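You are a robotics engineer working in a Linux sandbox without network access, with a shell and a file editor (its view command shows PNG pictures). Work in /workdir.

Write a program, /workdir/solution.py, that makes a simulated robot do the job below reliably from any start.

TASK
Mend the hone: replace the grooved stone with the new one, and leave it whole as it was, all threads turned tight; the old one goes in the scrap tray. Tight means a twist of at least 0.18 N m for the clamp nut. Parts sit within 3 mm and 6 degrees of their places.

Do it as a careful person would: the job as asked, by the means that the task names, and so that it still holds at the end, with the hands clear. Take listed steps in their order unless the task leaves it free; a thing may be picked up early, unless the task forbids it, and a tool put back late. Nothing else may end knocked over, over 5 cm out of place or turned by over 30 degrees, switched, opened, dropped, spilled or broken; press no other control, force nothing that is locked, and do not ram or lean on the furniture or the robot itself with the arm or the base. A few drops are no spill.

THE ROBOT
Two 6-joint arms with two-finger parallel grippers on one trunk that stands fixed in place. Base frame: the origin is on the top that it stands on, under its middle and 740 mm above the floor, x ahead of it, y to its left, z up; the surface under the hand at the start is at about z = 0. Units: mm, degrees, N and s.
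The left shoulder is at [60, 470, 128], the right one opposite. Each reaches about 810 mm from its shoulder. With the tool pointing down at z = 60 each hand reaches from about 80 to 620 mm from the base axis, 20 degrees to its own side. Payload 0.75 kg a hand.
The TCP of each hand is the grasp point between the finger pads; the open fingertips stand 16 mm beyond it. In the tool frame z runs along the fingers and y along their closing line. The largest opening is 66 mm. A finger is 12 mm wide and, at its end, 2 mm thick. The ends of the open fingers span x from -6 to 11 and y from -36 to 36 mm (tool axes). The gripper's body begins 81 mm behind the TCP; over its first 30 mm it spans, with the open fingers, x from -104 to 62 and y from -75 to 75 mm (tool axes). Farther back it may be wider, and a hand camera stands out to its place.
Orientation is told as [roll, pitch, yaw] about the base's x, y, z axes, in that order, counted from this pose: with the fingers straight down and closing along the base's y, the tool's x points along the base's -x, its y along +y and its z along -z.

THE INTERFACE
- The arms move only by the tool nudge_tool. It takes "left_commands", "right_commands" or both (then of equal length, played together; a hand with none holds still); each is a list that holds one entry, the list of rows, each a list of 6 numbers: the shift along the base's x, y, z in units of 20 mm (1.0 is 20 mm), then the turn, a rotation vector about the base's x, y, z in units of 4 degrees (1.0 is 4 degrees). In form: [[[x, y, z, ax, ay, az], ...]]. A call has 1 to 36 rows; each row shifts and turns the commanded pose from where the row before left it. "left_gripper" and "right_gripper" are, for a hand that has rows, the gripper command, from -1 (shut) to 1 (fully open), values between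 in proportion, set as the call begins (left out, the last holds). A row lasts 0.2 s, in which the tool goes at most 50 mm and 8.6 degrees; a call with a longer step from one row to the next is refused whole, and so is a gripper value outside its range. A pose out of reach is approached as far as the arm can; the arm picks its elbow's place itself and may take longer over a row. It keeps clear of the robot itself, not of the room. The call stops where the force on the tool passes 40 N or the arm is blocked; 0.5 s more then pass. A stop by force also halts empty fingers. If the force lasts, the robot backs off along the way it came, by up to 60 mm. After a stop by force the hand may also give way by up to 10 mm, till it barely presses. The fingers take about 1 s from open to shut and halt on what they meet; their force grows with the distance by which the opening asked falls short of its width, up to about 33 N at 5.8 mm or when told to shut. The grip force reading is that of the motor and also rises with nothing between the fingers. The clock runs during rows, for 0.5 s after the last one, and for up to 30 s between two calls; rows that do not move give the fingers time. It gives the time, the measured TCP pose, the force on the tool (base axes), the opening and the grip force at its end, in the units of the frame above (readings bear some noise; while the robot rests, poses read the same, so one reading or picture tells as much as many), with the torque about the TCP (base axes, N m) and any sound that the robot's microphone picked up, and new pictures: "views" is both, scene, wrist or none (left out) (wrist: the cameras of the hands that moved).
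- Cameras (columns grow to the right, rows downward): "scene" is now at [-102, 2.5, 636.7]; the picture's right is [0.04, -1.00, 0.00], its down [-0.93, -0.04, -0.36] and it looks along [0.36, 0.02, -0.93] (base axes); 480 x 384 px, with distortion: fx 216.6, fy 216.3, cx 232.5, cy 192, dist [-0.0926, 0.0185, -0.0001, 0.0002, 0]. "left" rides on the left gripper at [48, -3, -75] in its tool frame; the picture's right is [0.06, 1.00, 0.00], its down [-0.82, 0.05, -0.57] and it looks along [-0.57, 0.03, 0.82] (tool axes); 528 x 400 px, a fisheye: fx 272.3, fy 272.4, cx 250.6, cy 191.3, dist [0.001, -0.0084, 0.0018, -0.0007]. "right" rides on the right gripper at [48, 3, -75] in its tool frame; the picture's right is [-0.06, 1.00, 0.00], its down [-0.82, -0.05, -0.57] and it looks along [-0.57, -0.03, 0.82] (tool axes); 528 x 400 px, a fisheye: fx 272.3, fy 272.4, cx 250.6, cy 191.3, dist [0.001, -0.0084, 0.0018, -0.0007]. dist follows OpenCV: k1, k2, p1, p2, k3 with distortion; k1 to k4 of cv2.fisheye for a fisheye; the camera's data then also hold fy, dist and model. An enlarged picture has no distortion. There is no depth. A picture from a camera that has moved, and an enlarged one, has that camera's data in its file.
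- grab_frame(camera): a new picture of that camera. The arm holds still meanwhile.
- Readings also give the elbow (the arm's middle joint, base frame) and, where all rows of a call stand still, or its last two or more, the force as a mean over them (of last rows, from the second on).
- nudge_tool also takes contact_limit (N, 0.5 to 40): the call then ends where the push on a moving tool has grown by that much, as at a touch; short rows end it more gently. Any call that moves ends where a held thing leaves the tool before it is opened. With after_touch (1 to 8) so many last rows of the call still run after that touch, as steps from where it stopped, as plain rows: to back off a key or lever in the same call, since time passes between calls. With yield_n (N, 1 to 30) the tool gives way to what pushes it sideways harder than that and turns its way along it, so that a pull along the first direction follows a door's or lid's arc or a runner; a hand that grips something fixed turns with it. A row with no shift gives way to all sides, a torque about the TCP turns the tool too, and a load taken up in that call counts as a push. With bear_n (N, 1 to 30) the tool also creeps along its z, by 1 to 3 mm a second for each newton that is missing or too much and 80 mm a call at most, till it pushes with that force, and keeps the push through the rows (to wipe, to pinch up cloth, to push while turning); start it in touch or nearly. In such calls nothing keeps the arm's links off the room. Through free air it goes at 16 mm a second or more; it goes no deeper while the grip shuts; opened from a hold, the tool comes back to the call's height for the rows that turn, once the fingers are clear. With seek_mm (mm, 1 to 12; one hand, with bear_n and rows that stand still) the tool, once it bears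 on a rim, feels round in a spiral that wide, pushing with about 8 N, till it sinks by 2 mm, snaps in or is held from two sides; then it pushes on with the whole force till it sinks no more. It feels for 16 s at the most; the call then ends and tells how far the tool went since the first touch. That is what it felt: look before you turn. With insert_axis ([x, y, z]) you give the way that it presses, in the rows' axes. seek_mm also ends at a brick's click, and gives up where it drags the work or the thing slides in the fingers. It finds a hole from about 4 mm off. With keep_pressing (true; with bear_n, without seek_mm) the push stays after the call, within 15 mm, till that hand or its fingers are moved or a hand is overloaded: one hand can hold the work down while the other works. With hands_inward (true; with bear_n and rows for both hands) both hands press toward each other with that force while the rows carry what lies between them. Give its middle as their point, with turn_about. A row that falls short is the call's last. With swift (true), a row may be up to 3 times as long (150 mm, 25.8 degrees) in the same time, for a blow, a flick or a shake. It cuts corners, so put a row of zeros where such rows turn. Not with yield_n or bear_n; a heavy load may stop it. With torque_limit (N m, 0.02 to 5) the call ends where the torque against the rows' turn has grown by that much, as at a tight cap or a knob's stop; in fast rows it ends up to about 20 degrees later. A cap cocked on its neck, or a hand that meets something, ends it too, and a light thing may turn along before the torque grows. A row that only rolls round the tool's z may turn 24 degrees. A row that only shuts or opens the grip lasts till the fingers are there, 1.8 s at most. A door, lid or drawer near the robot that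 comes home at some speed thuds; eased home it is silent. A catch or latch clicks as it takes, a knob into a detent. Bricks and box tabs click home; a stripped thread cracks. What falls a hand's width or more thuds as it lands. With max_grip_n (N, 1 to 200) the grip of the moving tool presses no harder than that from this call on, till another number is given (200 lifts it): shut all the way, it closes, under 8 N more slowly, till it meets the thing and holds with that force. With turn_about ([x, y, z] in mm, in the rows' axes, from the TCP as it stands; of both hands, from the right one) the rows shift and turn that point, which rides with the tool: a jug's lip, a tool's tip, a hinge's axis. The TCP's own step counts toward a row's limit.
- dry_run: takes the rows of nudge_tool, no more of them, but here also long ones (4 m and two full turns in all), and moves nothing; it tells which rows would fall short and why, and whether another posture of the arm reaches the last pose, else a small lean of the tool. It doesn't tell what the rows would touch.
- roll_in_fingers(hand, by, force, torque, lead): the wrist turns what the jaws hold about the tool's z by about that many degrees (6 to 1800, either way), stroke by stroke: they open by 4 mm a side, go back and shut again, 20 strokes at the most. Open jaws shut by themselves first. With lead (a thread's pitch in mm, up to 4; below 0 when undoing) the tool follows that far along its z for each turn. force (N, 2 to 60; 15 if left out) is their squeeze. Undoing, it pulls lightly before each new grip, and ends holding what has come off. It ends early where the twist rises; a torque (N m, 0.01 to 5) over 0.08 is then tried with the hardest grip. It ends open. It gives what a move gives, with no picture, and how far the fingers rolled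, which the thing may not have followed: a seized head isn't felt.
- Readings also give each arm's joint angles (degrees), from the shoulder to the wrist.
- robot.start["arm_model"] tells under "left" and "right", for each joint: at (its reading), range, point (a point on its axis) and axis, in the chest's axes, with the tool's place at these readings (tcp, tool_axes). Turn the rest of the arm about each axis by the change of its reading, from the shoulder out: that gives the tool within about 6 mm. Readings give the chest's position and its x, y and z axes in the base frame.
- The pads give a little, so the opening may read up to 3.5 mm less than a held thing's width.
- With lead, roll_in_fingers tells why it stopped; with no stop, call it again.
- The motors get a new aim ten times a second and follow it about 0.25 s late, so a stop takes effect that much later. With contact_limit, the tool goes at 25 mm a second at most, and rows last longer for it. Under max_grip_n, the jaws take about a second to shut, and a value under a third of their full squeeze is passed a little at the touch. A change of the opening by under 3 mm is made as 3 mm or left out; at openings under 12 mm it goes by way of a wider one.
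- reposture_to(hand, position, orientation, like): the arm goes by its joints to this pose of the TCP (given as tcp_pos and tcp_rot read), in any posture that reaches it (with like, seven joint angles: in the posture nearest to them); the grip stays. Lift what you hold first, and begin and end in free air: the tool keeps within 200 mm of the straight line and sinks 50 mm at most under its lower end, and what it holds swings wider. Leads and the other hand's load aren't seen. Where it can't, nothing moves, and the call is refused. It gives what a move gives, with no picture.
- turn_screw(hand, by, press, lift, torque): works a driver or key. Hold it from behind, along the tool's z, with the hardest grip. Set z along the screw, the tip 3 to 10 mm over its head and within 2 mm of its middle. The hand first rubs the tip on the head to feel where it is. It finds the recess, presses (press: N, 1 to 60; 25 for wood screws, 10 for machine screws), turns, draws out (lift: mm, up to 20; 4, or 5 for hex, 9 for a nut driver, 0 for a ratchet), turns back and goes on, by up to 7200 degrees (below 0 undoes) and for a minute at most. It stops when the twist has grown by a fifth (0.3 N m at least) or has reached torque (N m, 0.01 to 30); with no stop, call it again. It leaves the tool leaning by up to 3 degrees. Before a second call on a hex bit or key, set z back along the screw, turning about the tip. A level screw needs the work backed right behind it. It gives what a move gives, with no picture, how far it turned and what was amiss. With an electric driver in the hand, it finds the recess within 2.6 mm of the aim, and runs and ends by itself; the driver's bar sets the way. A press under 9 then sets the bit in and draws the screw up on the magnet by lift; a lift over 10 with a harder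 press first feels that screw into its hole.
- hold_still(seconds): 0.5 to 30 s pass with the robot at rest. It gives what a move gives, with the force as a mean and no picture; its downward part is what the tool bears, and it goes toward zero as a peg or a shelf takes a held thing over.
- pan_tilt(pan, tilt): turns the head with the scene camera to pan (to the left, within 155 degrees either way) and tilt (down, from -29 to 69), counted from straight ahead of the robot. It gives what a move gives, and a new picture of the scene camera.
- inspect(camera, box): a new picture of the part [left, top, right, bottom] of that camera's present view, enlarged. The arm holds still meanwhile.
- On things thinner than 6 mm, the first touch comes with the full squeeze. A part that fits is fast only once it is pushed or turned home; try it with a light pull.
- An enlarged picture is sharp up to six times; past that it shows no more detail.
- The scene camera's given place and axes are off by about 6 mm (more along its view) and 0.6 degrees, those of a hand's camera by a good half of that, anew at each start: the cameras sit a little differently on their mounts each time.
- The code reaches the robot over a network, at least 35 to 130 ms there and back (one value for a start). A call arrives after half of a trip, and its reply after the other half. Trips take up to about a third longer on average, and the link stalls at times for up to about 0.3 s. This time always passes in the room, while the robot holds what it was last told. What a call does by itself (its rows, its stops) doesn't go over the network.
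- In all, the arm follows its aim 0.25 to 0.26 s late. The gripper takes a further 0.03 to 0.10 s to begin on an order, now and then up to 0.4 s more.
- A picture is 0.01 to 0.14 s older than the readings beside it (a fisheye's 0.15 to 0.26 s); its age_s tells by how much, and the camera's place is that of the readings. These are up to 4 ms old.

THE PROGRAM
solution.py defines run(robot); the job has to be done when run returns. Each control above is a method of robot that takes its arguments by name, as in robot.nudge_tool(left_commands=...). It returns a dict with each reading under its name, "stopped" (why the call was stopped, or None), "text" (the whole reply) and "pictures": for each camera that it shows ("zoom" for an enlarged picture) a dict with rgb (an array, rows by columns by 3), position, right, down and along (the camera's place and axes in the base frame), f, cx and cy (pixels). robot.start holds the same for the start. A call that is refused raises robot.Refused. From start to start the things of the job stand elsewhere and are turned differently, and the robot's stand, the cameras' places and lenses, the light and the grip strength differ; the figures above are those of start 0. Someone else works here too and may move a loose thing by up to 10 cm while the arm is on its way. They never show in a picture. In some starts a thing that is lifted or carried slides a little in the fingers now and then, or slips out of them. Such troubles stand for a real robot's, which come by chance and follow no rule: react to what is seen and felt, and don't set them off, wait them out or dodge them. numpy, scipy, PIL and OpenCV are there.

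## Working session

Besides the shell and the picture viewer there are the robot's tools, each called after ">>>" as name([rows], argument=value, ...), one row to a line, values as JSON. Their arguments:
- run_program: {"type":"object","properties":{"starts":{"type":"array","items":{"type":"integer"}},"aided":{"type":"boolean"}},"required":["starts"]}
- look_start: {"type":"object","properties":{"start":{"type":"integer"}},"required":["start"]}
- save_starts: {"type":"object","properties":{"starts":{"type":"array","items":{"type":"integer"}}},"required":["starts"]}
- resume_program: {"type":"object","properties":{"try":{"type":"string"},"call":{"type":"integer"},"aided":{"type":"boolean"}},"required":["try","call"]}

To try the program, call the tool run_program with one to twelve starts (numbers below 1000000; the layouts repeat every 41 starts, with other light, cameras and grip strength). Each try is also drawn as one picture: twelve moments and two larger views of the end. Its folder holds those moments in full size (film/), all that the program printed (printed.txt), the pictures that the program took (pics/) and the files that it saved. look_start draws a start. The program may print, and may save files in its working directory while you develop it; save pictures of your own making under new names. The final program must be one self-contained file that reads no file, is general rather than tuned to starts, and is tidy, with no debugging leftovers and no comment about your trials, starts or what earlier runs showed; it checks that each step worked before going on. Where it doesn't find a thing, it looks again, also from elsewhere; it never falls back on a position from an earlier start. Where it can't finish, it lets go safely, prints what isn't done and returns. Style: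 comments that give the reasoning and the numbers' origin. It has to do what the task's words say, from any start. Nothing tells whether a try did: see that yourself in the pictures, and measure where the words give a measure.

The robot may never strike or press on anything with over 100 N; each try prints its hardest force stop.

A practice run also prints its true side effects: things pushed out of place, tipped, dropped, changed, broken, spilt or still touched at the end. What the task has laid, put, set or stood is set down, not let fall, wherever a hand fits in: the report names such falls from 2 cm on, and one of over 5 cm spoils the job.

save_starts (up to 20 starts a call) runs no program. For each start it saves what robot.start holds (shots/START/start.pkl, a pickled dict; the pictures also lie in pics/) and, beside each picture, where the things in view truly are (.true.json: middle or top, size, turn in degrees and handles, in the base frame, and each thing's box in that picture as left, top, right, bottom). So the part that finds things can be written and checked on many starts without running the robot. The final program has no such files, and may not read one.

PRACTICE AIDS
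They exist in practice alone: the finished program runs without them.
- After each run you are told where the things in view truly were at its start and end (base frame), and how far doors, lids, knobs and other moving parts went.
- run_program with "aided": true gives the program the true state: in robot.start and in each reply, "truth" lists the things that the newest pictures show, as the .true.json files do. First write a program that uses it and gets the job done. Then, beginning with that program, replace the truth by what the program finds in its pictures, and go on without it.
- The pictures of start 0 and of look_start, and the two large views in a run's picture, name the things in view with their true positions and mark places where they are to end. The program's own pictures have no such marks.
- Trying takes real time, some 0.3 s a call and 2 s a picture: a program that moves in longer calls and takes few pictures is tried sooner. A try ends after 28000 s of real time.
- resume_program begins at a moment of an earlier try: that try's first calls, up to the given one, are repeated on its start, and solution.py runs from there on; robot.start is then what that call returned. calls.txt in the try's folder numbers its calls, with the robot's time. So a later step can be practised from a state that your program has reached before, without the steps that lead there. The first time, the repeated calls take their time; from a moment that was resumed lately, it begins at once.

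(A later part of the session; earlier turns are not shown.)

```bash
cd /workdir; cat src/35_search.py src/40_hand.py
```

```text
# ---------------------------------------------------------------- finding things

def patch(box, grow, hole=None):
    """Points that fill a box's plan, grown by so many mm; with hole, only a band around it."""
    low, high = np.array(box, float)[:, :2]
    points = np.stack(np.meshgrid(*(np.arange(a - grow, b + grow + 0.1, 1.5) for a, b in zip(low, high))), -1)
    points = points.reshape(-1, 2)
    if hole is None:
        return points
    return points[np.maximum(low - points, points - high).max(1) > hole]


def ringed(colour, box, around="table"):
    """A thing of one colour with bare table around it, unlike its picture on the leaflet.
    A slanted view smears the outline by about half the thing's height."""
    height = box[1][2]
    return [(colour, height, patch(box, -1)), (around, height, patch(box, height + 14, height + 2))]


# A pattern is the turns worth trying and a list of (colour map, height, points of the plan).
HALF_TURN = range(-90, 90, 6)
HONE_PATTERN = range(0, 360, 6), [("red", 48, patch(((-45, -16, 0), (-14, 16, 0)), -3)),
                                  ("solid", 10, patch(PLATE, -2)), ("table", 10, patch(PLATE, 24, 8))]
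TRAY_PATTERN = HALF_TURN, ringed("solid", TRAY) + [("pale", 4, patch(TRAY, -22))]


def plan_points(ground, radius, cell, height=0.0):
    """A square grid over the table frame ground; rows run along its y, columns along its x."""
    steps = np.arange(-radius, radius + cell, cell)
    return carry(ground, np.dstack(np.meshgrid(steps, steps) + (np.full((len(steps),) * 2, height),)))


def from_above(view, kind, points):
    """A colour map as if seen from straight above, and where the picture shows it."""
    pixels = view.project(points)
    seen = sample(view.clear, pixels) * view.unscreened(points.reshape(-1, 3)).reshape(points.shape[:2])
    seen *= (points[..., 0] > TRUNK_RADIUS) | (np.abs(points[..., 1]) > TRUNK_RADIUS)
    values = sample(view.maps[kind.split()[-1]], pixels)
    return (1 - values if kind.startswith("not ") else values) * seen, seen


def search(view, pattern, ground, radius, cell=3.0):
    """Tries a pattern at every turn and every place within radius of the table frame ground.
    Gives the best frame, and a score from 0 to 1: the product of how well its patches fit."""
    yaws, patches = pattern
    half = int(max(norm(points, axis=1).max() for _, _, points in patches) / cell) + 2
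    layers = [from_above(view, kind, plan_points(ground, radius + half * cell, cell, height))
              for kind, height, _ in patches]
    best = (ground, 0.0)
    for yaw in yaws:
        score = 1.0
        for (colour, seen), (_, _, points) in zip(layers, patches):
            column, row = np.rint(points @ turn((0, 0, yaw))[:2, :2].T / cell + half).astype(int).T
            kernel = np.zeros((2 * half + 1,) * 2, np.float32)
            np.add.at(kernel, (row, column), 1 / len(points))
            # Up to four tenths of a patch may be hidden without loss.
            score = score * (cv2.matchTemplate(colour, kernel, cv2.TM_CCORR)
                             / np.maximum(cv2.matchTemplate(seen, kernel, cv2.TM_CCORR), 0.6))
        score = cv2.GaussianBlur(score, (0, 0), 1.0)
        row, column = np.unravel_index(score.argmax(), score.shape)
        if score[row, column] > best[1]:
            best = (ground @ flat(column * cell - radius, row * cell - radius, 0, yaw), score[row, column])
    return best


def match_block(view, part, ground, radius):
    """Poses of a stone or the clamp, lying in any way on the table or the hone, whose silhouettes
    fit a patch of its colour; the best first. Gives them with their misfit in mm."""
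    cell, level = 1.5, ground[2, 3] + 20
    points = plan_points(ground, radius, cell, 20)
    colour = (from_above(view, part.colour, points)[0] > 0.5).astype(np.uint8)
    count, labels, stats, _ = cv2.connectedComponentsWithStats(cv2.morphologyEx(colour, cv2.MORPH_CLOSE, np.ones((5, 5))))
    angles = [(yaw, pitch, roll) for yaw in range(0, 180, 6) for pitch in range(-80, 91, 10) for roll in range(0, 180, 30)]
    axes = Rotation.from_euler("ZYX", angles, degrees=True).as_matrix()
    corners = box_points(part.box) @ axes.transpose(0, 2, 1)
    # Convex shapes are compared by how far they extend in each of these directions.
    ways = circle((0, 0, 0), 1, 36)[0][:, :2]
    matches = []
    for label in range(1, count):
        if not 0.4 < stats[label, cv2.CC_STAT_AREA] * cell ** 2 / (4 * part.box[1][0] * part.box[1][1]) < 4:
            continue
        blob = points[labels == label]
        extent = (blob[:, :2] @ ways.T).max(0)
        for support in SUPPORTS:
            heights = ground[2, 3] + support - corners[..., 2].min(1, keepdims=True)
            middles = np.c_[view.cast(blob.mean(0), heights), heights]
            excess = extent - (view.cast(corners + middles[:, None], level) @ ways.T).max(1)
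            shift = excess @ ways * 2 / len(ways)
            misfit = (excess - shift @ ways.T).std(1) + np.abs(excess.mean(1)) / 2
            matches += [(misfit[k], pose(middles[k] + np.r_[shift[k], 0], axes[k])) for k in misfit.argsort()[:5]]
    return sorted(matches, key=lambda match: match[0])


def match_nut(view, ground, radius, supports):
    """The nut's pose, lying in any way within radius of the table frame ground, and a score up to 1.
    Steel mirrors its surroundings, so only the run of its edges counts."""
    cell, half, level = 0.5, 50, ground[2, 3] + 10
    ground = flat(*ground[:3, 3])
    pixels = view.project(plan_points(ground, radius + half * cell, cell, 10))
    corner = ground[:2, 3] - radius - half * cell
    blur = max(0.3 * norm(np.diff(pixels[len(pixels) // 2], axis=0), axis=1).mean() / cell, 0.5)
    plan = sample(cv2.GaussianBlur(np.log(view.image + 8), (0, 0), blur), pixels)
    dy, dx = np.gradient(plan, axis=(0, 1))
    # An edge's direction is kept as a doubled angle, so that its sign drops out. A change of
    # 2.5 per cent from cell to cell counts as half an edge.
    strength = (dx * dx + dy * dy).sum(2)
    grain = np.dstack([(dy * dy - dx * dx).sum(2), -2 * (dx * dy).sum(2), strength])
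    grain *= (sample(view.clear, pixels) / (strength + 0.025 ** 2))[..., None]

    def strokes(frame):
        """The cells of the nut's edges, and two sets of weights: for edges along their main direction
        and across it. Any long straight edge fits the first set, but not the second."""
        points, along, weights = nut_edges(carry(inv(frame), view.eye))
        at = view.cast(carry(frame, points), level)
        run = (view.cast(carry(frame, points + along), level) - at) @ [1, 1j]
        doubled, length = np.exp(2j * np.angle(run)), np.maximum(weights, 0) * np.abs(run)
        shares = length * (1 + np.outer([1, -1], np.cos(np.angle(doubled / (length @ doubled))))) / 2
        shares /= 0.45 * shares.sum(1, keepdims=True) + 55      # a pose that explains more edges wins
        blank = np.minimum(weights, 0) / length.sum() + 0 * shares
        return (at - corner) / cell, np.dstack([shares * doubled.real, shares * doubled.imag, blank])

    def score(frame):
        cells, weights = strokes(frame)
        return np.sort((sample(grain, cells[None]) * weights).sum((1, 2))) @ [0.7, 0.3]

    matches, soft = [], cv2.GaussianBlur(grain, (0, 0), 1.2)
    for tilt in np.arange(0, 181, 15):
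        unlikely = 0.08 * (tilt % 90 > 0)       # unless something props it up, it lies on a face or its rim
        for yaw in np.arange(0, 360, 15 / max(np.sin(np.radians(tilt)), 1 / 24)):
            axes = turn((0, 0, yaw)) @ turn((0, tilt, 0))
            for support in supports:
                height = ground[2, 3] + support - (NUT_POINTS @ axes[2]).min()
                cells, weights = strokes(pose((*view.cast(ground[:3, 3] + [0, 0, 10], height), height), axes))
                column, row = np.clip(np.rint(cells - radius / cell), 0, 2 * half).astype(int).T
                kernel = np.zeros((2 * half + 1, 2 * half + 1, 3), np.float32)
                np.add.at(kernel, (row, column), weights.mean(0))
                _, value, _, where = cv2.minMaxLoc(cv2.matchTemplate(soft, kernel, cv2.TM_CCORR))
                middle = np.r_[corner + (np.array(where) + half) * cell, level]
                matches.append((value - unlikely, unlikely, pose((*view.cast(middle, height), height), axes)))
    results = []
    for _, unlikely, frame in sorted(matches, key=lambda match: -match[0])[:10]:
        moves = np.diag([0.4, 0.4, 0, 0, 0, 4])[[0, 1, 2, 5]]
        moves[2, :3] = (frame[:3, 3] - view.eye) / 100
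        for move in np.vstack([moves] * 4 + [moves / 2] * 2):
            frame = max((stepped(frame, way * move) for way in (0, -1, 1)), key=score)
        pixels = view.project(carry(frame, 0.7 * NUT_POINTS))[None]
        light = sample(view.maps["steel"] + view.maps["table"], pixels).mean()
        results.append((frame, (score(frame) - unlikely) * ramp(light, -0.4, 0.25)))
    return max(results, key=lambda result: result[1])


class Floor:
    """Where the table is bare, from the scene camera."""
    CELL, RADIUS = 5.0, 500

    def __init__(self):
        self.points = plan_points(np.eye(4), self.RADIUS, self.CELL)
        self.bare = np.zeros(self.points.shape[:2], bool)

    def update(self, view):
        """What the black arms hide stays as it was last seen."""
        table, seen = from_above(view, "table", self.points)
        hidden = cv2.dilate(from_above(view, "black", self.points)[0], np.ones((5, 5))) > 0.3
        self.bare = np.where(hidden | (seen < 0.5), self.bare | (table > 0.6), table > 0.6)

    def within(self, frame, box, grow):
        return inside(carry(inv(frame), self.points), box, grow)

    def room(self, mask):
        """Each cell's distance from the nearest one outside the mask."""
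        return np.minimum(cv2.distanceTransform(mask.astype(np.uint8), cv2.DIST_L2, 5), 200) * self.CELL

    def leaflet_room(self, low):
        """Each cell's distance from the leaflet: whatever is large, not known to be low, and
        ahead of the arms' feet."""
        x, y = np.moveaxis(self.points[..., :2], 2, 0)
        covered = ~(self.bare | low) & (x > 190) & (np.abs(y) < 420)
        return self.room(cv2.morphologyEx(covered.astype(np.uint8), cv2.MORPH_OPEN, np.ones((9, 9))) == 0)

    def specks(self):
        """Places of small things that lie by themselves on the table."""
        _, _, stats, middles = cv2.connectedComponentsWithStats((~self.bare).astype(np.uint8))
        return [flat(*(middle * self.CELL - self.RADIUS)) for middle, (*_, area) in zip(middles, stats) if 5 < area < 60]

    def at(self, values, points):
        cells = np.rint((points[..., :2] + self.RADIUS) / self.CELL)
        column, row = np.clip(cells, 0, len(values) - 1).astype(int).T
        return values[row, column]


# ---------------------------------------------------------------- the arms

class Trouble(Exception):
    """A step did not work; the scene has to be looked at anew."""


# A joint this near its aim (about 0.3 mm at the tool, 0.8 mm in height) is left at rest.
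NEAR_ENOUGH = np.array([0.035, 0.10, 0.07, 0.09, 0.09, 0.25])
MOVING_JOINTS = [0, 1, 3, 4, 5, 6]
ROW_UNITS = np.array([20, 20, 20, 4, 4, 4])
OPEN = 66.0
NEAR_BOX = [100, 0, 400, 300]                   # the part of a hand picture between the fingers
NUT_BOX = [185, 105, 315, 235]                  # and the part where a held nut shows


def joint_lag(reach):
    """By how many degrees each joint's command must lead its angle, as measured on these arms: a
    steady part against gravity, and a part against friction along the way the joint turns.
    Both grow with the tool's distance from the shoulder."""
    return (np.array([0, 0.05 - 0.0023 * reach, -0.52, 0, 0, 0]),
            np.array([0.0003 * reach, 0.2 + 0.0014 * reach, 0.35, 0.14, 0.18, 0.12]))


class Hand:
    """One arm. Its poses are those of the readings, set level; what its camera sees is told in the
    same terms, so the arm's own error drops out wherever it looks before it acts."""

    def __init__(self, job, name):
        self.job, self.name, self.robot = job, name, job.robot
        self.side = 1 if name == "left" else -1
        self.model = self.robot.start["arm_model"][name]
        self.shoulder = np.array(self.model["point"][0][:2])
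        self.mount = inv(self.reading) @ View(self.robot.start["pictures"][name]).camera
        self.aim = self.reading                 # the commanded pose, not set level
        self.slant = np.zeros(3)                # the readings' tilt error at bearing 0
        self.friction = np.ones(6)              # each joint's, relative to joint_lag
        self.shut = False                       # whether the fingers were last told to shut
        self.hone = None                        # the hone's frame as this hand's camera sees it

    def read(self, what):
        return self.job.readings[f"{self.name}_{what}"]

    @property
    def reading(self):
        axes = Rotation.from_euler("xyz", self.read("tcp_rot"), degrees=True).as_matrix()
        return pose(self.read("tcp_pos"), axes @ np.diag([-1.0, 1.0, -1.0]))

    @property
    def tool(self):
        return turned(self.reading, self.slant_at(self.reading))

    def slant_at(self, frame):
        """The tilt error arises in the joints beyond the first, so it swings round with the arm."""
        return turn((0, 0, self.bearing(frame))) @ self.slant

    def as_read(self, frame):
        return turned(frame, -self.slant_at(frame))

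    def level_by(self, hone):
        """Takes over a measured pose of the hone. That stands level, so its tilt is the readings'."""
        from_tool = inv(self.tool) @ hone
        self.slant = self.slant + turn((0, 0, -self.bearing(self.tool))) @ righting(hone[:3, 2])
        hone = self.tool @ from_tool
        self.hone = flat(*hone[:3, 3], yaw_of(hone))

    @property
    def opening(self):
        return self.read("gripper_width")

    @property
    def laden(self):
        return self.shut and self.opening > 6

    @property
    def joints(self):
        return np.array(self.read("joint angles"))[MOVING_JOINTS]

    def kinematics(self, joints):
        """The tool's pose at these joint angles, and its change per degree of each joint."""
        chain, axes = np.eye(4), []
        for j, angle in zip(MOVING_JOINTS, joints):
            axis, point = np.array(self.model["axis"][j]), np.array(self.model["point"][j])
            axes.append((chain[:3, :3] @ axis, carry(chain, point)))
            rotation = turn(axis * (angle - self.model["at"][j]))
            chain = chain @ pose(point - rotation @ point, rotation)
        tool = chain @ pose(self.model["tcp"], np.array(self.model["tool_axes"]).T)
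        return tool, np.array([np.r_[np.radians(np.cross(a, tool[:3, 3] - p)), a] for a, p in axes]).T

    def reach(self, frame):
        return norm(frame[:2, 3] - self.shoulder)

    def drawn_in(self, frame, by):
        """A pose so much nearer to the shoulder."""
        inward = (self.shoulder - frame[:2, 3]) / self.reach(frame)
        return stepped(frame, np.r_[by * inward, 0, 0, 0, 0])

    def drawn_out(self, frame, reach):
        return self.drawn_in(frame, min(self.reach(frame) - reach, 0))

    def bearing(self, frame):
        x, y = frame[:2, 3] - self.shoulder
        return -90 * self.side + np.degrees(np.arctan2(self.side * x, -self.side * y))

    def twist(self, frame):
        """The wrist's roll at a pose: 0 where the camera faces the shoulder."""
        return wrap(yaw_of(frame) - self.bearing(frame) - 180)

    def ground(self, place, yaw=0.0):
        """A frame that lies flat on the table."""
        return flat(*place[:2], self.hone[2, 3], yaw)

    def path(self, start, target, step):
        """Poses along a straight line, turning the way that keeps the wrist within its range."""
        swing = self.bearing(target) + self.twist(target) - self.bearing(start) - self.twist(start)
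        rest = turn_vector(target[:3, :3] @ (turn((0, 0, swing)) @ start[:3, :3]).T)
        shift = target[:3, 3] - start[:3, 3]
        count = int(np.ceil(max(norm(shift) / step, (abs(swing) + norm(rest)) / 7.5, 1)))
        return [pose(start[:3, 3] + s * shift, turn(s * rest) @ turn((0, 0, s * swing)) @ start[:3, :3])
                for s in np.arange(1, count + 1) / count]

    def reaches(self, target):
        """Whether the arm gets down to a pose from above without meeting the robot itself."""
        over = backed(target, 60)
        poses = [self.tool] + self.path(self.tool, raised(upright(over), 40), 200) + [over, target]
        poses = [self.as_read(frame) for frame in poses]
        rows = [gap(after, before) / ROW_UNITS for before, after in zip(poses, poses[1:])]
        return "fall short" not in self.robot.dry_run(**self.rows(rows[-36:]))["text"]

    def rows(self, rows):
        return {f"{self.name}_commands": [np.array(rows).tolist()]}

    def take_aim(self):
        """Rows are steps from a commanded pose that no reading tells; this sets it outright."""
        self.aim = self.reading
        try:
            self.job.call("reposture_to", hand=self.name, position=self.read("tcp_pos"),
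                          orientation=self.read("tcp_rot"), like=self.read("joint angles"))
        except Trouble:
            # Close to the trunk this is refused; the command then lies about as far off as at rest.
            slope = self.kinematics(self.joints)[1]
            self.aim = stepped(self.reading, slope @ joint_lag(self.reach(self.tool))[0])

    def play(self, steps, opening=None, **options):
        """Plays steps (mm and degrees) as rows. Tells whether a torque limit ended them."""
        steps = np.array(steps, float)
        if opening is not None:
            self.shut = opening == 0
            options[f"{self.name}_gripper"] = float(np.clip(2 * opening / OPEN - 1, -1, 1))
        for first in range(0, len(steps), 36):
            rows = steps[first:first + 36]
            stopped = self.job.call("nudge_tool", **self.rows(rows / ROW_UNITS), **options)["stopped"]
            if stopped:
                self.take_aim()
                if "torque_limit" in options and "torque" in stopped:
                    return True
                raise Trouble(f"the {self.name} arm was stopped ({stopped})")
            for row in rows:
                self.aim = stepped(self.aim, row)
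        return False

    def command(self, aims, opening=None):
        """Sends the commanded pose through the given ones."""
        rows = []
        for before, after in zip([self.aim] + aims, aims):
            step = gap(after, before)
            parts = int(np.ceil(max(norm(step[:3]) / 48, norm(step[3:]) / 8.4, 1)))   # a row's limits
            rows += [step / parts] * parts
        self.play(rows, opening)

    def go(self, *targets, step=30.0, opening=None, free=True):
        """Moves through the targets. Each joint's command leads by its lag, so that the tool
        arrives where it is sent. A move through free air learns from what it misses."""
        poses = [self.tool]
        for target in targets:
            poses += self.path(poses[-1], target, step)
        poses = [self.as_read(frame) for frame in poses]
        joints = stuck = self.joints
        slope = self.kinematics(joints)[1]
        way, aims = np.zeros(6), []
        for before, after in zip(poses, poses[1:]):
            joints = joints + np.linalg.solve(slope, gap(after, before))
            turns = np.abs(joints - stuck) > NEAR_ENOUGH
            way, stuck = np.where(turns, np.sign(joints - stuck), way), np.where(turns, joints, stuck)
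            slope = self.kinematics(joints)[1]
            sag, friction = joint_lag(self.reach(after))
            aims.append(stepped(after, slope @ (sag + way * friction * self.friction)))
        # The arm gets time to arrive, and is then relieved, so that it stands still for pictures.
        dwell = 3 if norm(gap(poses[-1], poses[0])[:3]) > 9 else 2
        self.command(aims + aims[-1:] * dwell + [stepped(poses[-1], slope @ sag)], opening)
        if free and "out of reach" not in self.job.readings["text"]:
            miss = np.clip(gap(poses[-1], self.reading), [-6] * 3 + [-1.5] * 3, [6] * 3 + [1.5] * 3)
            far = ramp(norm(gap(poses[-1], poses[0])[:3]), 10, 60)
            self.aim = stepped(self.aim, -(0.45 + 0.25 * far) * miss)
            short = way * np.linalg.solve(slope, miss) / friction
            self.friction = np.clip(self.friction + 0.3 * (1 - far) * short, 0.6, 1.4)

    def settle(self, target, across=0.5, along=1.5, tries=6, opening=None):
        """Repeats a move until the readings agree with the target, or something is in the way.
        Gives the shift that is left."""
        for _ in range(tries):
            before, miss = self.tool, gap(target, self.tool)
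            level = abs(miss[2]) < along
            if level and norm(miss[:2]) < across and norm(miss[3:]) < max(0.6, across) and opening is None:
                break
            # The shoulder moves in jerks, so a height that will do is left alone.
            self.go(stepped(target, -miss * [0, 0, level, 0, 0, 0]),
                    step=30.0 if norm(miss[:3]) > 40 else 8.0, opening=opening)
            opening = None
            if norm(gap(target, self.tool)[:3]) > 5 and norm(gap(self.tool, before)[:3]) < 1.5:
                break
        return gap(target, self.tool)[:3]

    def height_over(self, frame):
        return self.tool[2, 3] - frame[2, 3]

    def relax(self):
        self.go(self.tool, free=False)

    def tug(self):
        """Pulls up by 6 mm, which comes to about 14 N on a fixed thing; tells whether the hand rose."""
        before = self.tool
        self.go(raised(before, 6), step=3, free=False)
        if self.height_over(before) > 2:
            return True
        self.relax()
        return False

    def lower(self, target, start, end, up=(0, 0, 1), step=2.5):
        """Goes down from start to end (distances from target along up) in short steps, until something
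        bears the hand; the soft arm presses with 10 to 15 N then. Gives the distance reached."""
        for distance in np.linspace(start, end, int(np.ceil((start - end) / step)) + 1)[1:]:
            self.go(pose(distance * np.array(up)) @ target, step=step, free=False)
            if gap(self.tool, target)[:3] @ up - distance > 3.5:
                self.relax()
                break
        return gap(self.tool, target)[:3] @ up

    def seek(self, force, width):
        """Presses straight down and feels round for the way in. Afterwards take_aim is due."""
        self.job.call("nudge_tool", bear_n=force, seek_mm=width, insert_axis=[0, 0, -1], **self.rows(np.zeros((3, 6))))

    def roll(self, angle, step=23.5, **options):
        """Turns the last joint alone; a positive angle is anticlockwise from above."""
        count = int(np.ceil(abs(angle) / step))
        row = np.r_[0, 0, 0, -self.aim[:3, 2] * angle / max(count, 1)]
        return self.play([row] * count, **options)

    def swing(self, point, angles):
        """Turns the commanded pose about the true vertical through a point of the tool."""
        axis = self.as_read(pose(carry(self.aim, point)))
        self.command([axis @ flat(0, 0, 0, angle) @ inv(axis) @ self.aim for angle in angles])

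    def grip(self, opening):
        self.play(np.zeros((1, 6)), opening)

    def look(self, box=None):
        reply = (self.robot.grab_frame(camera=self.name) if box is None
                 else self.robot.inspect(camera=self.name, box=box))
        view = View(reply["pictures"][self.name if box is None else "zoom"], self.tool @ self.mount)
        view.mask_fingers(self.tool, self.opening)
        return view

    def calibrate(self):
        """Finds where the camera sits from how it sees its own fingers. The mount is off by
        some millimetres, most along the view, and by a third of a degree."""
        reply = self.robot.grab_frame(camera=self.name)
        view = View(reply["pictures"][self.name], np.eye(4))
        edges = [("black",) + finger_outline(self.opening)]
        guess = inv(self.mount)
        tool, share = fit(view, lambda _: edges, guess, [20, 20, 20, 1.2, 1.2, 1.2], (18, 8, 4, 3))
        if share > 0.6:
            self.mount = inv(tool)
        return share > 0.6
```

```bash
cd /workdir; sed -n 1,420p src/50_job.py
```

```text
# ---------------------------------------------------------------- the job

class Part:
    """A loose part. at is where it was last seen, in the terms of the hand that moves it."""

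    def __init__(self, title, kind, colour, box, grasp, seat):
        self.title, self.kind, self.colour, self.box, self.seat = title, kind, colour, box, seat
        self.grasp = pose(grasp, DOWN)          # the tool's pose in the part's frame, held square
        self.lying = pose((0, 0, box[1][2]))    # its frame over that of the table under it
        self.points = NUT_POINTS if kind == "nut" else box_points(box, 5)
        # Its width between the pads, gripped along its y or its z.
        self.widths = {1: 2 * (NUT_RADIUS if kind == "nut" else box[1][1]), 2: 2 * box[1][2]}
        # The turns that leave it as it was.
        turns = {"nut": [(0, 0, yaw) for yaw in range(0, 360, 5)], "stone": [(0, 0, 0), *180 * np.eye(3)],
                 "clamp": [(0, 0, 0), (180, 0, 0)]}[kind]
        self.alike = np.array([pose(axes=turn(vector)) for vector in turns])
        self.hand = None
        self.at = None
        self.in_hand = None                     # its pose in the tool's frame while it is held
        self.mounted = True                     # whether it sits in the hone
        self.missed = []                        # grasps that did not get hold of it

    def nearest(self, frame, axes):
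        """Of the frames that describe the same lie, the one whose axes, z above all, come nearest to given ones."""
        frames = frame @ self.alike
        return frames[(frames[:, :3, :3] * axes * [1, 1, 3]).sum((1, 2)).argmax()]

    def bottom(self, frame):
        return carry(frame, self.points)[:, 2].min()

    def gripped_along(self):
        """The axis whose width the opening tells, if any; the pads give by up to 3.5 mm."""
        return next((axis for axis, width in self.widths.items() if -4 < self.hand.opening - width < 0.8), None)

    def held_square(self):
        off = six_of(self.grasp @ self.in_hand)
        return abs(off[0]) < (4 if self.kind == "nut" else 9) and abs(off[2]) < 4.5 and norm(off[3:]) < 9


CARRY_HEIGHT = 102.0                            # of the tool; a held stone clears the stud by 15 mm
ROOMY_REACH = 195.0                             # nearer than 175 mm the gripper meets its own shoulder
FOUND = 0.35                                    # true matches score 0.6 and more, false ones under 0.2
FITS = 0.55                                     # the least share of an outline that must be seen
NUT_SEEN = 0.42                                 # the nut's edges score 0.45 to 0.9, other things under 0.4
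PITCH = 1.25                                    # of the stud's thread
NUT_TRAVEL = 8.0                                # from the nut's seat to the end of the thread
NUT_OPENING = 38.0
AIMED_TORQUE = 0.30                             # N m: the 0.18 asked, 0.04 of wrist friction, and a margin
ATTEMPTS = 8


class Job:
    def __init__(self, robot):
        self.robot, self.readings = robot, robot.start
        self.hands = [Hand(self, "left"), Hand(self, "right")]
        self.floor = Floor()
        # The fingertips, 16 mm beyond the tool's point, stay 3 mm over what nut and clamp lie on.
        self.nut = Part("nut", "nut", "grey", NUT, (0, 0, 12), NUT_SEAT)
        self.clamp = Part("clamp", "clamp", "red", CLAMP, (-3, 0, 12), CLAMP_SEAT)
        self.old = Part("grooved stone", "stone", "brown", STONE, (-3, 0, 11), STONE_SEAT)
        self.new = Part("new stone", "stone", "orange", STONE, (-3, 0, 11), STONE_SEAT)
        self.new.mounted = False
        self.rise = 0.0                         # of the nut over its seat, while it is on the stud
        self.parts = [self.nut, self.clamp, self.old, self.new]

    def call(self, name, **arguments):
        try:
            self.readings = getattr(self.robot, name)(**arguments)
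        except self.robot.Refused as refusal:
            raise Trouble(f"{name} was refused ({refusal})") from None
        return self.readings

    # ------------------------------------------------------------ looking

    def scene(self):
        view = View(self.robot.grab_frame(camera="scene")["pictures"]["scene"])
        self.floor.update(view)
        return view

    def find(self, title, pattern, view=None):
        """Searches the whole table with the scene camera, turning the head if need be."""
        for pan in (None, 25, -25, 0):
            if pan is not None:
                self.call("pan_tilt", pan=pan, tilt=68 - abs(pan) / 3)
            frame, score = search(view if view and pan is None else self.scene(), pattern, flat(150, 0), 480, 4.0)
            if score > FOUND:
                return frame
        raise Trouble(f"the {title} is not to be seen")

    def survey(self):
        for hand in self.hands:
            # The leaflet is 270 mm tall; the hands leave the camera's view over it.
            hand.go(pose(np.r_[hand.tool[:2, 3], 320], hand.tool[:3, :3]), free=False)
            hand.go(self.rest_pose(hand, 320), free=False)
            hand.take_aim()
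        view = self.scene()
        self.hone = self.find("hone", HONE_PATTERN, view)
        self.tray = self.find("scrap tray", TRAY_PATTERN, view)
        self.new.at = self.find(self.new.title, (HALF_TURN, ringed("orange", STONE)), view)
        self.leaflet_room = self.floor.leaflet_room(
            self.floor.within(self.hone, PLATE, 30) | self.floor.within(self.tray, TRAY, 25)
            | self.floor.within(self.new.at, STONE, 25))
        self.near, self.far = sorted(self.hands, key=lambda hand: hand.reach(self.tray))
        for part in self.parts:
            part.hand = self.far if part is self.new else self.near

    def for_hand(self, hand, frame):
        """A frame from the scene camera, in a hand's terms."""
        return pose(hand.hone[:3, 3] - self.hone[:3, 3]) @ frame

    def in_scene(self, hand, frame):
        return pose(self.hone[:3, 3] - hand.hone[:3, 3]) @ frame

    def fit_hone(self, hand, view, clamped=False, coarse=False):
        outline = hone_outline(view, clamped)
        guess = slide(view, outline, hand.hone, 6) if coarse else hand.hone
        tilt = 6 if clamped else 0.05           # the plate alone is too flat to tell its tilt
        frame, share = fit(view, outline, guess, [20, 20, 20, tilt, tilt, 6], (14, 8, 4, 3), hand.hone)
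        if share > 0.6:
            hand.level_by(frame)
        return share > 0.6

    def meet_hone(self, hand, x, heights):
        """Lets a hand measure the hone, ever closer to the posture in which it will work there."""
        hand.hone, hand.slant = self.hone, np.zeros(3)
        self.travel(hand, self.at_hone(hand, x, 150))
        if not hand.calibrate():
            raise Trouble(f"the {hand.name} camera does not make out its fingers")
        view = hand.look()
        hand.hone = search(view, HONE_PATTERN, hand.hone, 60)[0]
        seen = self.fit_hone(hand, view, clamped=True, coarse=True)
        for z in heights:
            if not seen:
                break
            hand.go(self.at_hone(hand, x, z))
            seen = self.fit_hone(hand, hand.look(), clamped=True)
        if not seen:
            raise Trouble(f"the {hand.name} camera does not make out the hone")

    @staticmethod
    def fit_part(view, part, guess, spread):
        """Gives a part's pose near a guess, and the share of its outline that bears it out."""
        outline = part_outline(view, part)
        reaches = (36, 20, 10, 6) if view.lens["f"] > 800 else (14, 8, 4, 3)
        first = fit(view, outline, guess, spread, reaches)
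        if first[1] > 0.75:
            return first
        second = fit(view, outline, slide(view, outline, guess, 7), spread, reaches, guess)
        return max(first, second, key=lambda result: result[1])

    def off_leaflet(self, hand, frame):
        return self.floor.at(self.leaflet_room, self.in_scene(hand, frame)[:3, 3]) > 0

    def spot_block(self, part, view, ground):
        """A stone's or the clamp's pose in a hand's picture: flat on the bare table, or as it has fallen."""
        found, score = search(view, (HALF_TURN, ringed(part.colour, part.box)), ground, 130, 2.5)
        if score > FOUND:
            # From afar the table tells a part's height and tilt better than its outline does.
            frame, share = self.fit_part(view, part, found @ part.lying, self.leeway(part, 0.05, 0.05))
            if share > 0.8:
                return frame
        guesses = [frame for _, frame in match_block(view, part, ground, 200) if self.off_leaflet(part.hand, frame)]
        fits = [self.fit_part(view, part, guess, self.leeway(part, 12, 8)) for guess in guesses[:8]]
        return max([(None, FITS)] + fits, key=lambda result: result[1])[0]

    def nut_near(self, view, ground, radius, supports):
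        """Enlarges a place in the near hand's picture; gives the nut's pose there, and its score."""
        view = self.near.look(view.box_around(ground[:3, 3] + [0, 0, 10], radius + 25))
        frame, score = match_nut(view, ground, radius, supports)
        log("    nut", (frame[:3, 3] - [0, 0, self.near.hone[2, 3]]).round(1), frame[:3, 2].round(2), round(score, 2))
        return frame, score

    def spot_nut(self, view, ground):
        """The nut's pose in a hand's picture, which is gone through patch by patch from a place outward."""
        best = (None, NUT_SEEN)
        patches = sorted(((x, y) for x in range(-120, 121, 60) for y in range(-120, 121, 60)), key=norm)
        for place in (ground @ flat(x, y) for x, y in patches):
            table, seen = from_above(view, "table", plan_points(place, 40, 2.0, 10))
            if seen.mean() > 0.5 and (seen - table > 0.6).sum() > 20 and self.off_leaflet(self.near, place):
                on_hone = inside(carry(inv(self.near.hone), place[:3, 3]), PLATE, 45)
                best = max(best, self.nut_near(view, place, 32, SUPPORTS if on_hone else (0,)), key=lambda result: result[1])
                if best[1] > NUT_SEEN + 0.1:
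                    break
        return best[0]

    def look_for(self, part, place):
        """Looks down on a place with the part's hand; tells whether the part lies about there."""
        hand = part.hand
        for _ in range(2):
            ground = hand.ground(place[:2, 3], yaw_of(place))
            # The camera looks inward, so the hand stands off to get a whole stone into the picture.
            over = self.handiest(hand, [ground @ flat(0, 0, 0, yaw) @ pose((25, 0, 115), DOWN)
                                        for yaw in range(0, 360, 15 if part is self.nut else 180)])
            over[:2, 3] *= max(1, (TRUNK_RADIUS + 45) / norm(over[:2, 3]))
            self.travel(hand, hand.drawn_out(over, ROOMY_REACH), OPEN)
            view = hand.look()
            place = self.spot_nut(view, ground) if part is self.nut else self.spot_block(part, view, ground)
            if place is None:
                return False
            if norm(gap(place, ground)[:2]) < 25:
                break
        if part is self.clamp:
            ends = carry(place, [[(DOWEL_HOLE, 0, 0), (-DOWEL_HOLE, 0, 0)]]) + 5 * np.sign(place[2, 2]) * place[:3, 2]
            holed, plain = sample(view.image[..., 0], view.project(ends))[0]
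            place = place @ flat(0, 0, 0, 180 * (holed > plain))
        part.at = place
        log("    found", part.title, six_of(inv(hand.hone) @ place).round(1))
        return True

    def glimpses(self, part):
        """Places on the table where the scene camera sees what may be the part."""
        self.rest(part.hand)
        view = self.scene()
        if part is self.nut:
            frames = self.floor.specks()
        else:
            frames = [frame for misfit, frame in match_block(view, part, flat(150, 0), 450) if misfit < 5]
        places = []
        for frame in (self.for_hand(part.hand, frame) for frame in frames):
            if (self.off_leaflet(part.hand, frame) and part.hand.reach(frame) < 640
                    and all(norm(gap(frame, place)[:2]) > 70 for place in places)):
                places.append(frame)
        return sorted(places, key=lambda place: norm(gap(place, part.at)[:2]))[:4]

    def locate(self, part):
        """Finds a loose part: about where it was last seen, elsewhere on the table, on the hone or in the tray."""
        hand = part.hand
        if self.look_for(part, part.at):
            return
        for place in self.glimpses(part) + [hand.hone, hand.hone @ STONE_SEAT, self.for_hand(hand, self.tray)]:
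            if self.look_for(part, place):
                return
        raise Trouble(f"the {part.title} is not to be found")

    @staticmethod
    def leeway(part, height, tilt):
        """The spread for fitting a loose part. The nut's outline says little about its height and
        tilt, and nothing about its turn."""
        if part.kind == "nut":
            return [20, 20, height / 3, 0.05, 0.05, 0.01]
        return [20, 20, height, tilt, tilt, 8]

    def measure_hold(self, part):
        """Measures where the part sits in the fingers. Tells whether that worked, as it does not for a
        block held by its edges or on its side, or a nut that hides its top."""
        hand, axis = part.hand, part.gripped_along()
        self.check_hold(part)
        if axis is not None:
            # The pads centre a part and lie flat on it; it can only slide and pitch along them.
            normal = part.in_hand[:3, axis] * np.sign(part.in_hand[1, axis])
            squaring = Rotation.align_vectors([(0, 1, 0)], [normal])[0].as_matrix()
            part.in_hand = pose(part.in_hand[:3, 3] * [1, 0, 1], squaring @ part.in_hand[:3, :3])
        if axis != 1 or part is self.nut and tilt_of(part.grasp @ part.in_hand) > 15:
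            return False
        view = hand.look({"nut": NUT_BOX, "clamp": NEAR_BOX}.get(part.kind))
        spread = [8, 1, 4, 0.05, 8, 0.01 if part.kind == "nut" else 0.5]
        frame, share = self.fit_part(view, part, hand.tool @ part.in_hand, spread)
        if share > FITS:
            part.in_hand = inv(hand.tool) @ frame
        log("    hold", part.title, six_of(part.grasp @ part.in_hand).round(1))
        return share > FITS

    def sight(self, part):
        """Measures the held part, and the hone too unless the part hides it."""
        hand = part.hand
        if not self.measure_hold(part):
            raise Trouble(f"the {part.title} sits askew in the fingers")
        if part.kind != "stone":
            view = hand.look(NEAR_BOX)
            view.held = [(hand.tool @ part.in_hand, part.box)]
            self.fit_hone(hand, view)

    # ------------------------------------------------------------ moving about

    def rest_pose(self, hand, height):
        return flat(hand.shoulder[0] + 190, hand.shoulder[1] - 40 * hand.side, height, 180) @ pose(axes=DOWN)

    def rest(self, hand):
        if norm(gap(self.rest_pose(hand, 260), hand.tool)[:2]) > 15:
            self.travel(hand, self.rest_pose(hand, 260))

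    def at_hone(self, hand, x, z, yaw=0):
        """A tool pose over the hone with the camera on the shoulder's side."""
        toward_stone = (hand.shoulder - hand.hone[:2, 3]) @ hand.hone[:2, 0] < 0
        return hand.hone @ flat(x, 0, z, yaw + 180 * toward_stone) @ pose(axes=DOWN)

    def held_by(self, hand):
        return next((part for part in self.parts if part.hand is hand and part.in_hand is not None), None)

    def travel(self, hand, target, opening=None):
        """Goes upright by way of the hone's long axis, which leads clear between leaflet and trunk."""
        ends, part = (hand.tool, target), self.held_by(hand)
        height = hand.hone[2, 3] + CARRY_HEIGHT
        if part is not None:
            # What hangs lower than a stone held square, 24 mm, is carried so much higher.
            height += max([0] + [tool[2, 3] - part.bottom(tool @ part.in_hand) - 24
                                 for tool in (*ends, upright(target))])
        legs = []
        for end in ends:
            up = raised(end, max(height - end[2, 3], 0))
            legs.append([up, upright(up)])
            if norm(gap(*ends)[:2]) > 130:
                along = np.clip(carry(inv(hand.hone), end[:3, 3])[0], -290, 200)
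                legs[-1].append(pose((*carry(hand.hone, (along, 0, 0))[:2], up[2, 3]), upright(up)[:3, :3]))
        hand.go(*legs[0], *legs[1][::-1], target, opening=opening)

    def headroom(self, hand, tool):
        """Whether at a pose the gripper's body is clear of table, leaflet and trunk, and the wrist in range."""
        tool = self.in_scene(hand, tool)
        body = carry(tool, GRIPPER_BODY)
        body[:, 0] -= LEAFLET_LEAN * body[:, 2]
        return (abs(hand.twist(tool)) < 166 and body[:, 2].min() > 9
                and np.abs(carry(tool, [(-80, 0, -81), (0, 0, -160)])[:, :2]).max(1).min() > TRUNK_RADIUS
                and self.floor.at(self.leaflet_room, body).min() > 15)

    def awkwardness(self, hand, tool):
        """How far, in degrees, the wrist is rolled from the way it works at the hone."""
        return abs(hand.twist(tool) - hand.twist(self.at_hone(hand, 0, 0)))

    def handiest(self, hand, tools):
        return min(tools, key=lambda tool: self.awkwardness(hand, tool) + 200 * (not self.headroom(hand, tool)))

    def things_beside(self, part):
        """Frames and boxes of whatever else stands on the table, in the terms of the part's hand."""
        hand = part.hand
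        things = [(hand.hone, box) for box in (PLATE, BLOCK, STUD)]
        things += [(self.for_hand(hand, self.tray), wall) for wall in TRAY_WALLS]
        for other in self.parts:
            if other is not part and other.in_hand is None:
                at = other.hand.hone @ other.seat if other.mounted else other.at
                things.append((self.for_hand(hand, self.in_scene(other.hand, at)), other.box))
        return things

    @staticmethod
    def setting(part):
        """The tool's pose, at the origin of a table at height 0, that sets the held part down as
        nearly upright as the gripper can lean with its body over the table."""
        right = righting(DOWN @ part.in_hand[:3, 2])
        for lean in np.linspace(min(norm(right), 48), 0, 25):
            tool = turned(pose(axes=DOWN), right * lean / (norm(right) + 1e-9))
            tips = carry(tool, finger_points(part.hand.opening))[:, 2].min()
            tool = raised(tool, -min(part.bottom(tool @ part.in_hand), tips))
            if carry(tool, GRIPPER_BODY)[:, 2].min() > 10:
                break
        return tool

    def free_spot(self, part):
        """A pose for the held part on bare table: near the hone, well within reach and off tall things."""
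        hand, floor = part.hand, self.floor
        self.scene()
        bare = floor.bare & ~floor.within(self.tray, TRAY, 5)   # its steel walls mirror the table
        for frame, box in self.things_beside(part):
            bare &= ~floor.within(self.in_scene(hand, frame), box, 3)
        room = floor.room(bare)
        places = floor.points[::3, ::3].reshape(-1, 3)
        reach, way = norm(places[:, :2] - hand.shoulder, axis=1), norm(places - self.hone[:3, 3], axis=1)
        merit = 0.4 * np.minimum(floor.at(self.leaflet_room, places), 130) + 0.2 * np.minimum(reach, 280) - 0.1 * way
        allowed = (reach > 220) & (reach < 520) & (way < 320) & (norm(places, axis=1) > 150) & (places[:, 0] > 10)
        places, merit, options = places[allowed], merit[allowed], []
        for yaw in range(0, 360, 15):
            tool = flat(0, 0, 0, yaw) @ self.setting(part)
            needed = np.vstack([carry(tool @ part.in_hand, part.points), carry(tool, finger_points(hand.opening + 15))]
                               + [point for point in carry(tool, GRIPPER_BODY) if point[2] < 70])
            clear = np.min([floor.at(room, places + point) for point in needed], axis=0)
            for place, value in zip(places[clear > 12], (merit + 2 * np.minimum(clear, 35))[clear > 12]):
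                there = self.for_hand(hand, pose(place) @ tool)
                options.append((value - 0.15 * self.awkwardness(hand, there), there))
        refused = []
        for _, tool in sorted(options, key=lambda option: -option[0]):
            lie = tool @ part.in_hand
            # It has to be gripped again there, the clamp with its holes toward the camera.
            again = flat(*lie[:3, 3], yaw_of(lie if part is self.clamp else tool)) @ part.grasp
            if (self.headroom(hand, tool) and self.headroom(hand, again)
                    and all(norm(gap(tool, other) * [1, 1, 1, 3, 3, 3]) > 100 for other in refused)):
                if hand.reaches(tool):
                    log("    spot", self.in_scene(hand, tool)[:3, 3].round(), "lean", round(tilt_of(tool @ pose(axes=DOWN))), "twist", round(hand.twist(tool)), len(refused))
                    return lie
                refused.append(tool)
        raise Trouble("the table has no free place")

    # ------------------------------------------------------------ taking and putting

    @staticmethod
    def check_hold(part):
        if not part.hand.laden:
            raise Trouble(f"the {part.title} has left the fingers")

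    def grasps(self, part):
        """Ways to grip a loose part as it lies, the best first: the tool's pose and its opening.
        Costs are reckoned in degrees by which the part would sit askew in the fingers."""
        hand, things = part.hand, self.things_beside(part)
        across = min(part.at[:3, 1], part.at[:3, 2], key=lambda axis: abs(axis[2]))
        first = np.degrees(np.arctan2(across[1], across[0]))
        leans = [(0, 0, 0)] + [lean * way for lean in (12, 24, 36) for way in circle((0, 0, 0), 1, 8, 0)[0]]
        shifts = [0] if part is self.nut else np.array([0, -0.35, 0.35, -0.7, 0.7]) * part.box[1][0]
        options = []
        for yaw, lean in ((yaw, lean) for yaw in range(0, 360, 15) for lean in leans):
            axes = turn((0, 0, first + yaw)) @ turn(lean) @ DOWN
            lie = part.nearest(part.at, axes @ DOWN)
            fits = np.abs(axes[:, 1] @ lie[:3, :3])
            axis = 1 if fits[1] > fits[2] else 2
            skew = np.degrees(np.arccos(min(fits[axis], 1)))
            if skew > 31:
                continue
            askew = norm(turn_vector(lie[:3, :3].T @ axes @ DOWN))
            # Leaning, the pads' very tips have to meet the part's middle.
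            offset = pose((-4, 0, -12)) if norm(lean) else pose(DOWN @ part.grasp[:3, 3])
            opening = part.widths[axis] + 12 + skew / 3
            fingers = np.vstack([finger_points(width) for width in np.linspace(part.widths[axis] + 2, opening, 3)])
            for shift in shifts:
                tool = pose(carry(part.at, (shift, 0, 0)), axes) @ offset
                tool = raised(tool, max(part.bottom(part.at) + 2.5 - carry(tool, fingers)[:, 2].min(), 0))
                if not self.headroom(hand, tool):
                    continue
                points = carry(tool, np.vstack([fingers, GRIPPER_BODY]))
                crowding = sum(ramp(box_distance(carry(inv(frame), points), box), 3, -5).sum() for frame, box in things)
                cost = (askew + 3 * skew + 0.2 * norm(lean) + 1.5 * abs(shift) + 12 * crowding
                        + 0.1 * self.awkwardness(hand, tool)
                        + 8 * max(ROOMY_REACH - 9 - hand.reach(backed(tool, 85)), 0)
                        + 60 * sum(ramp(norm(gap(tool, missed)), 30, 0) for missed in part.missed))
```

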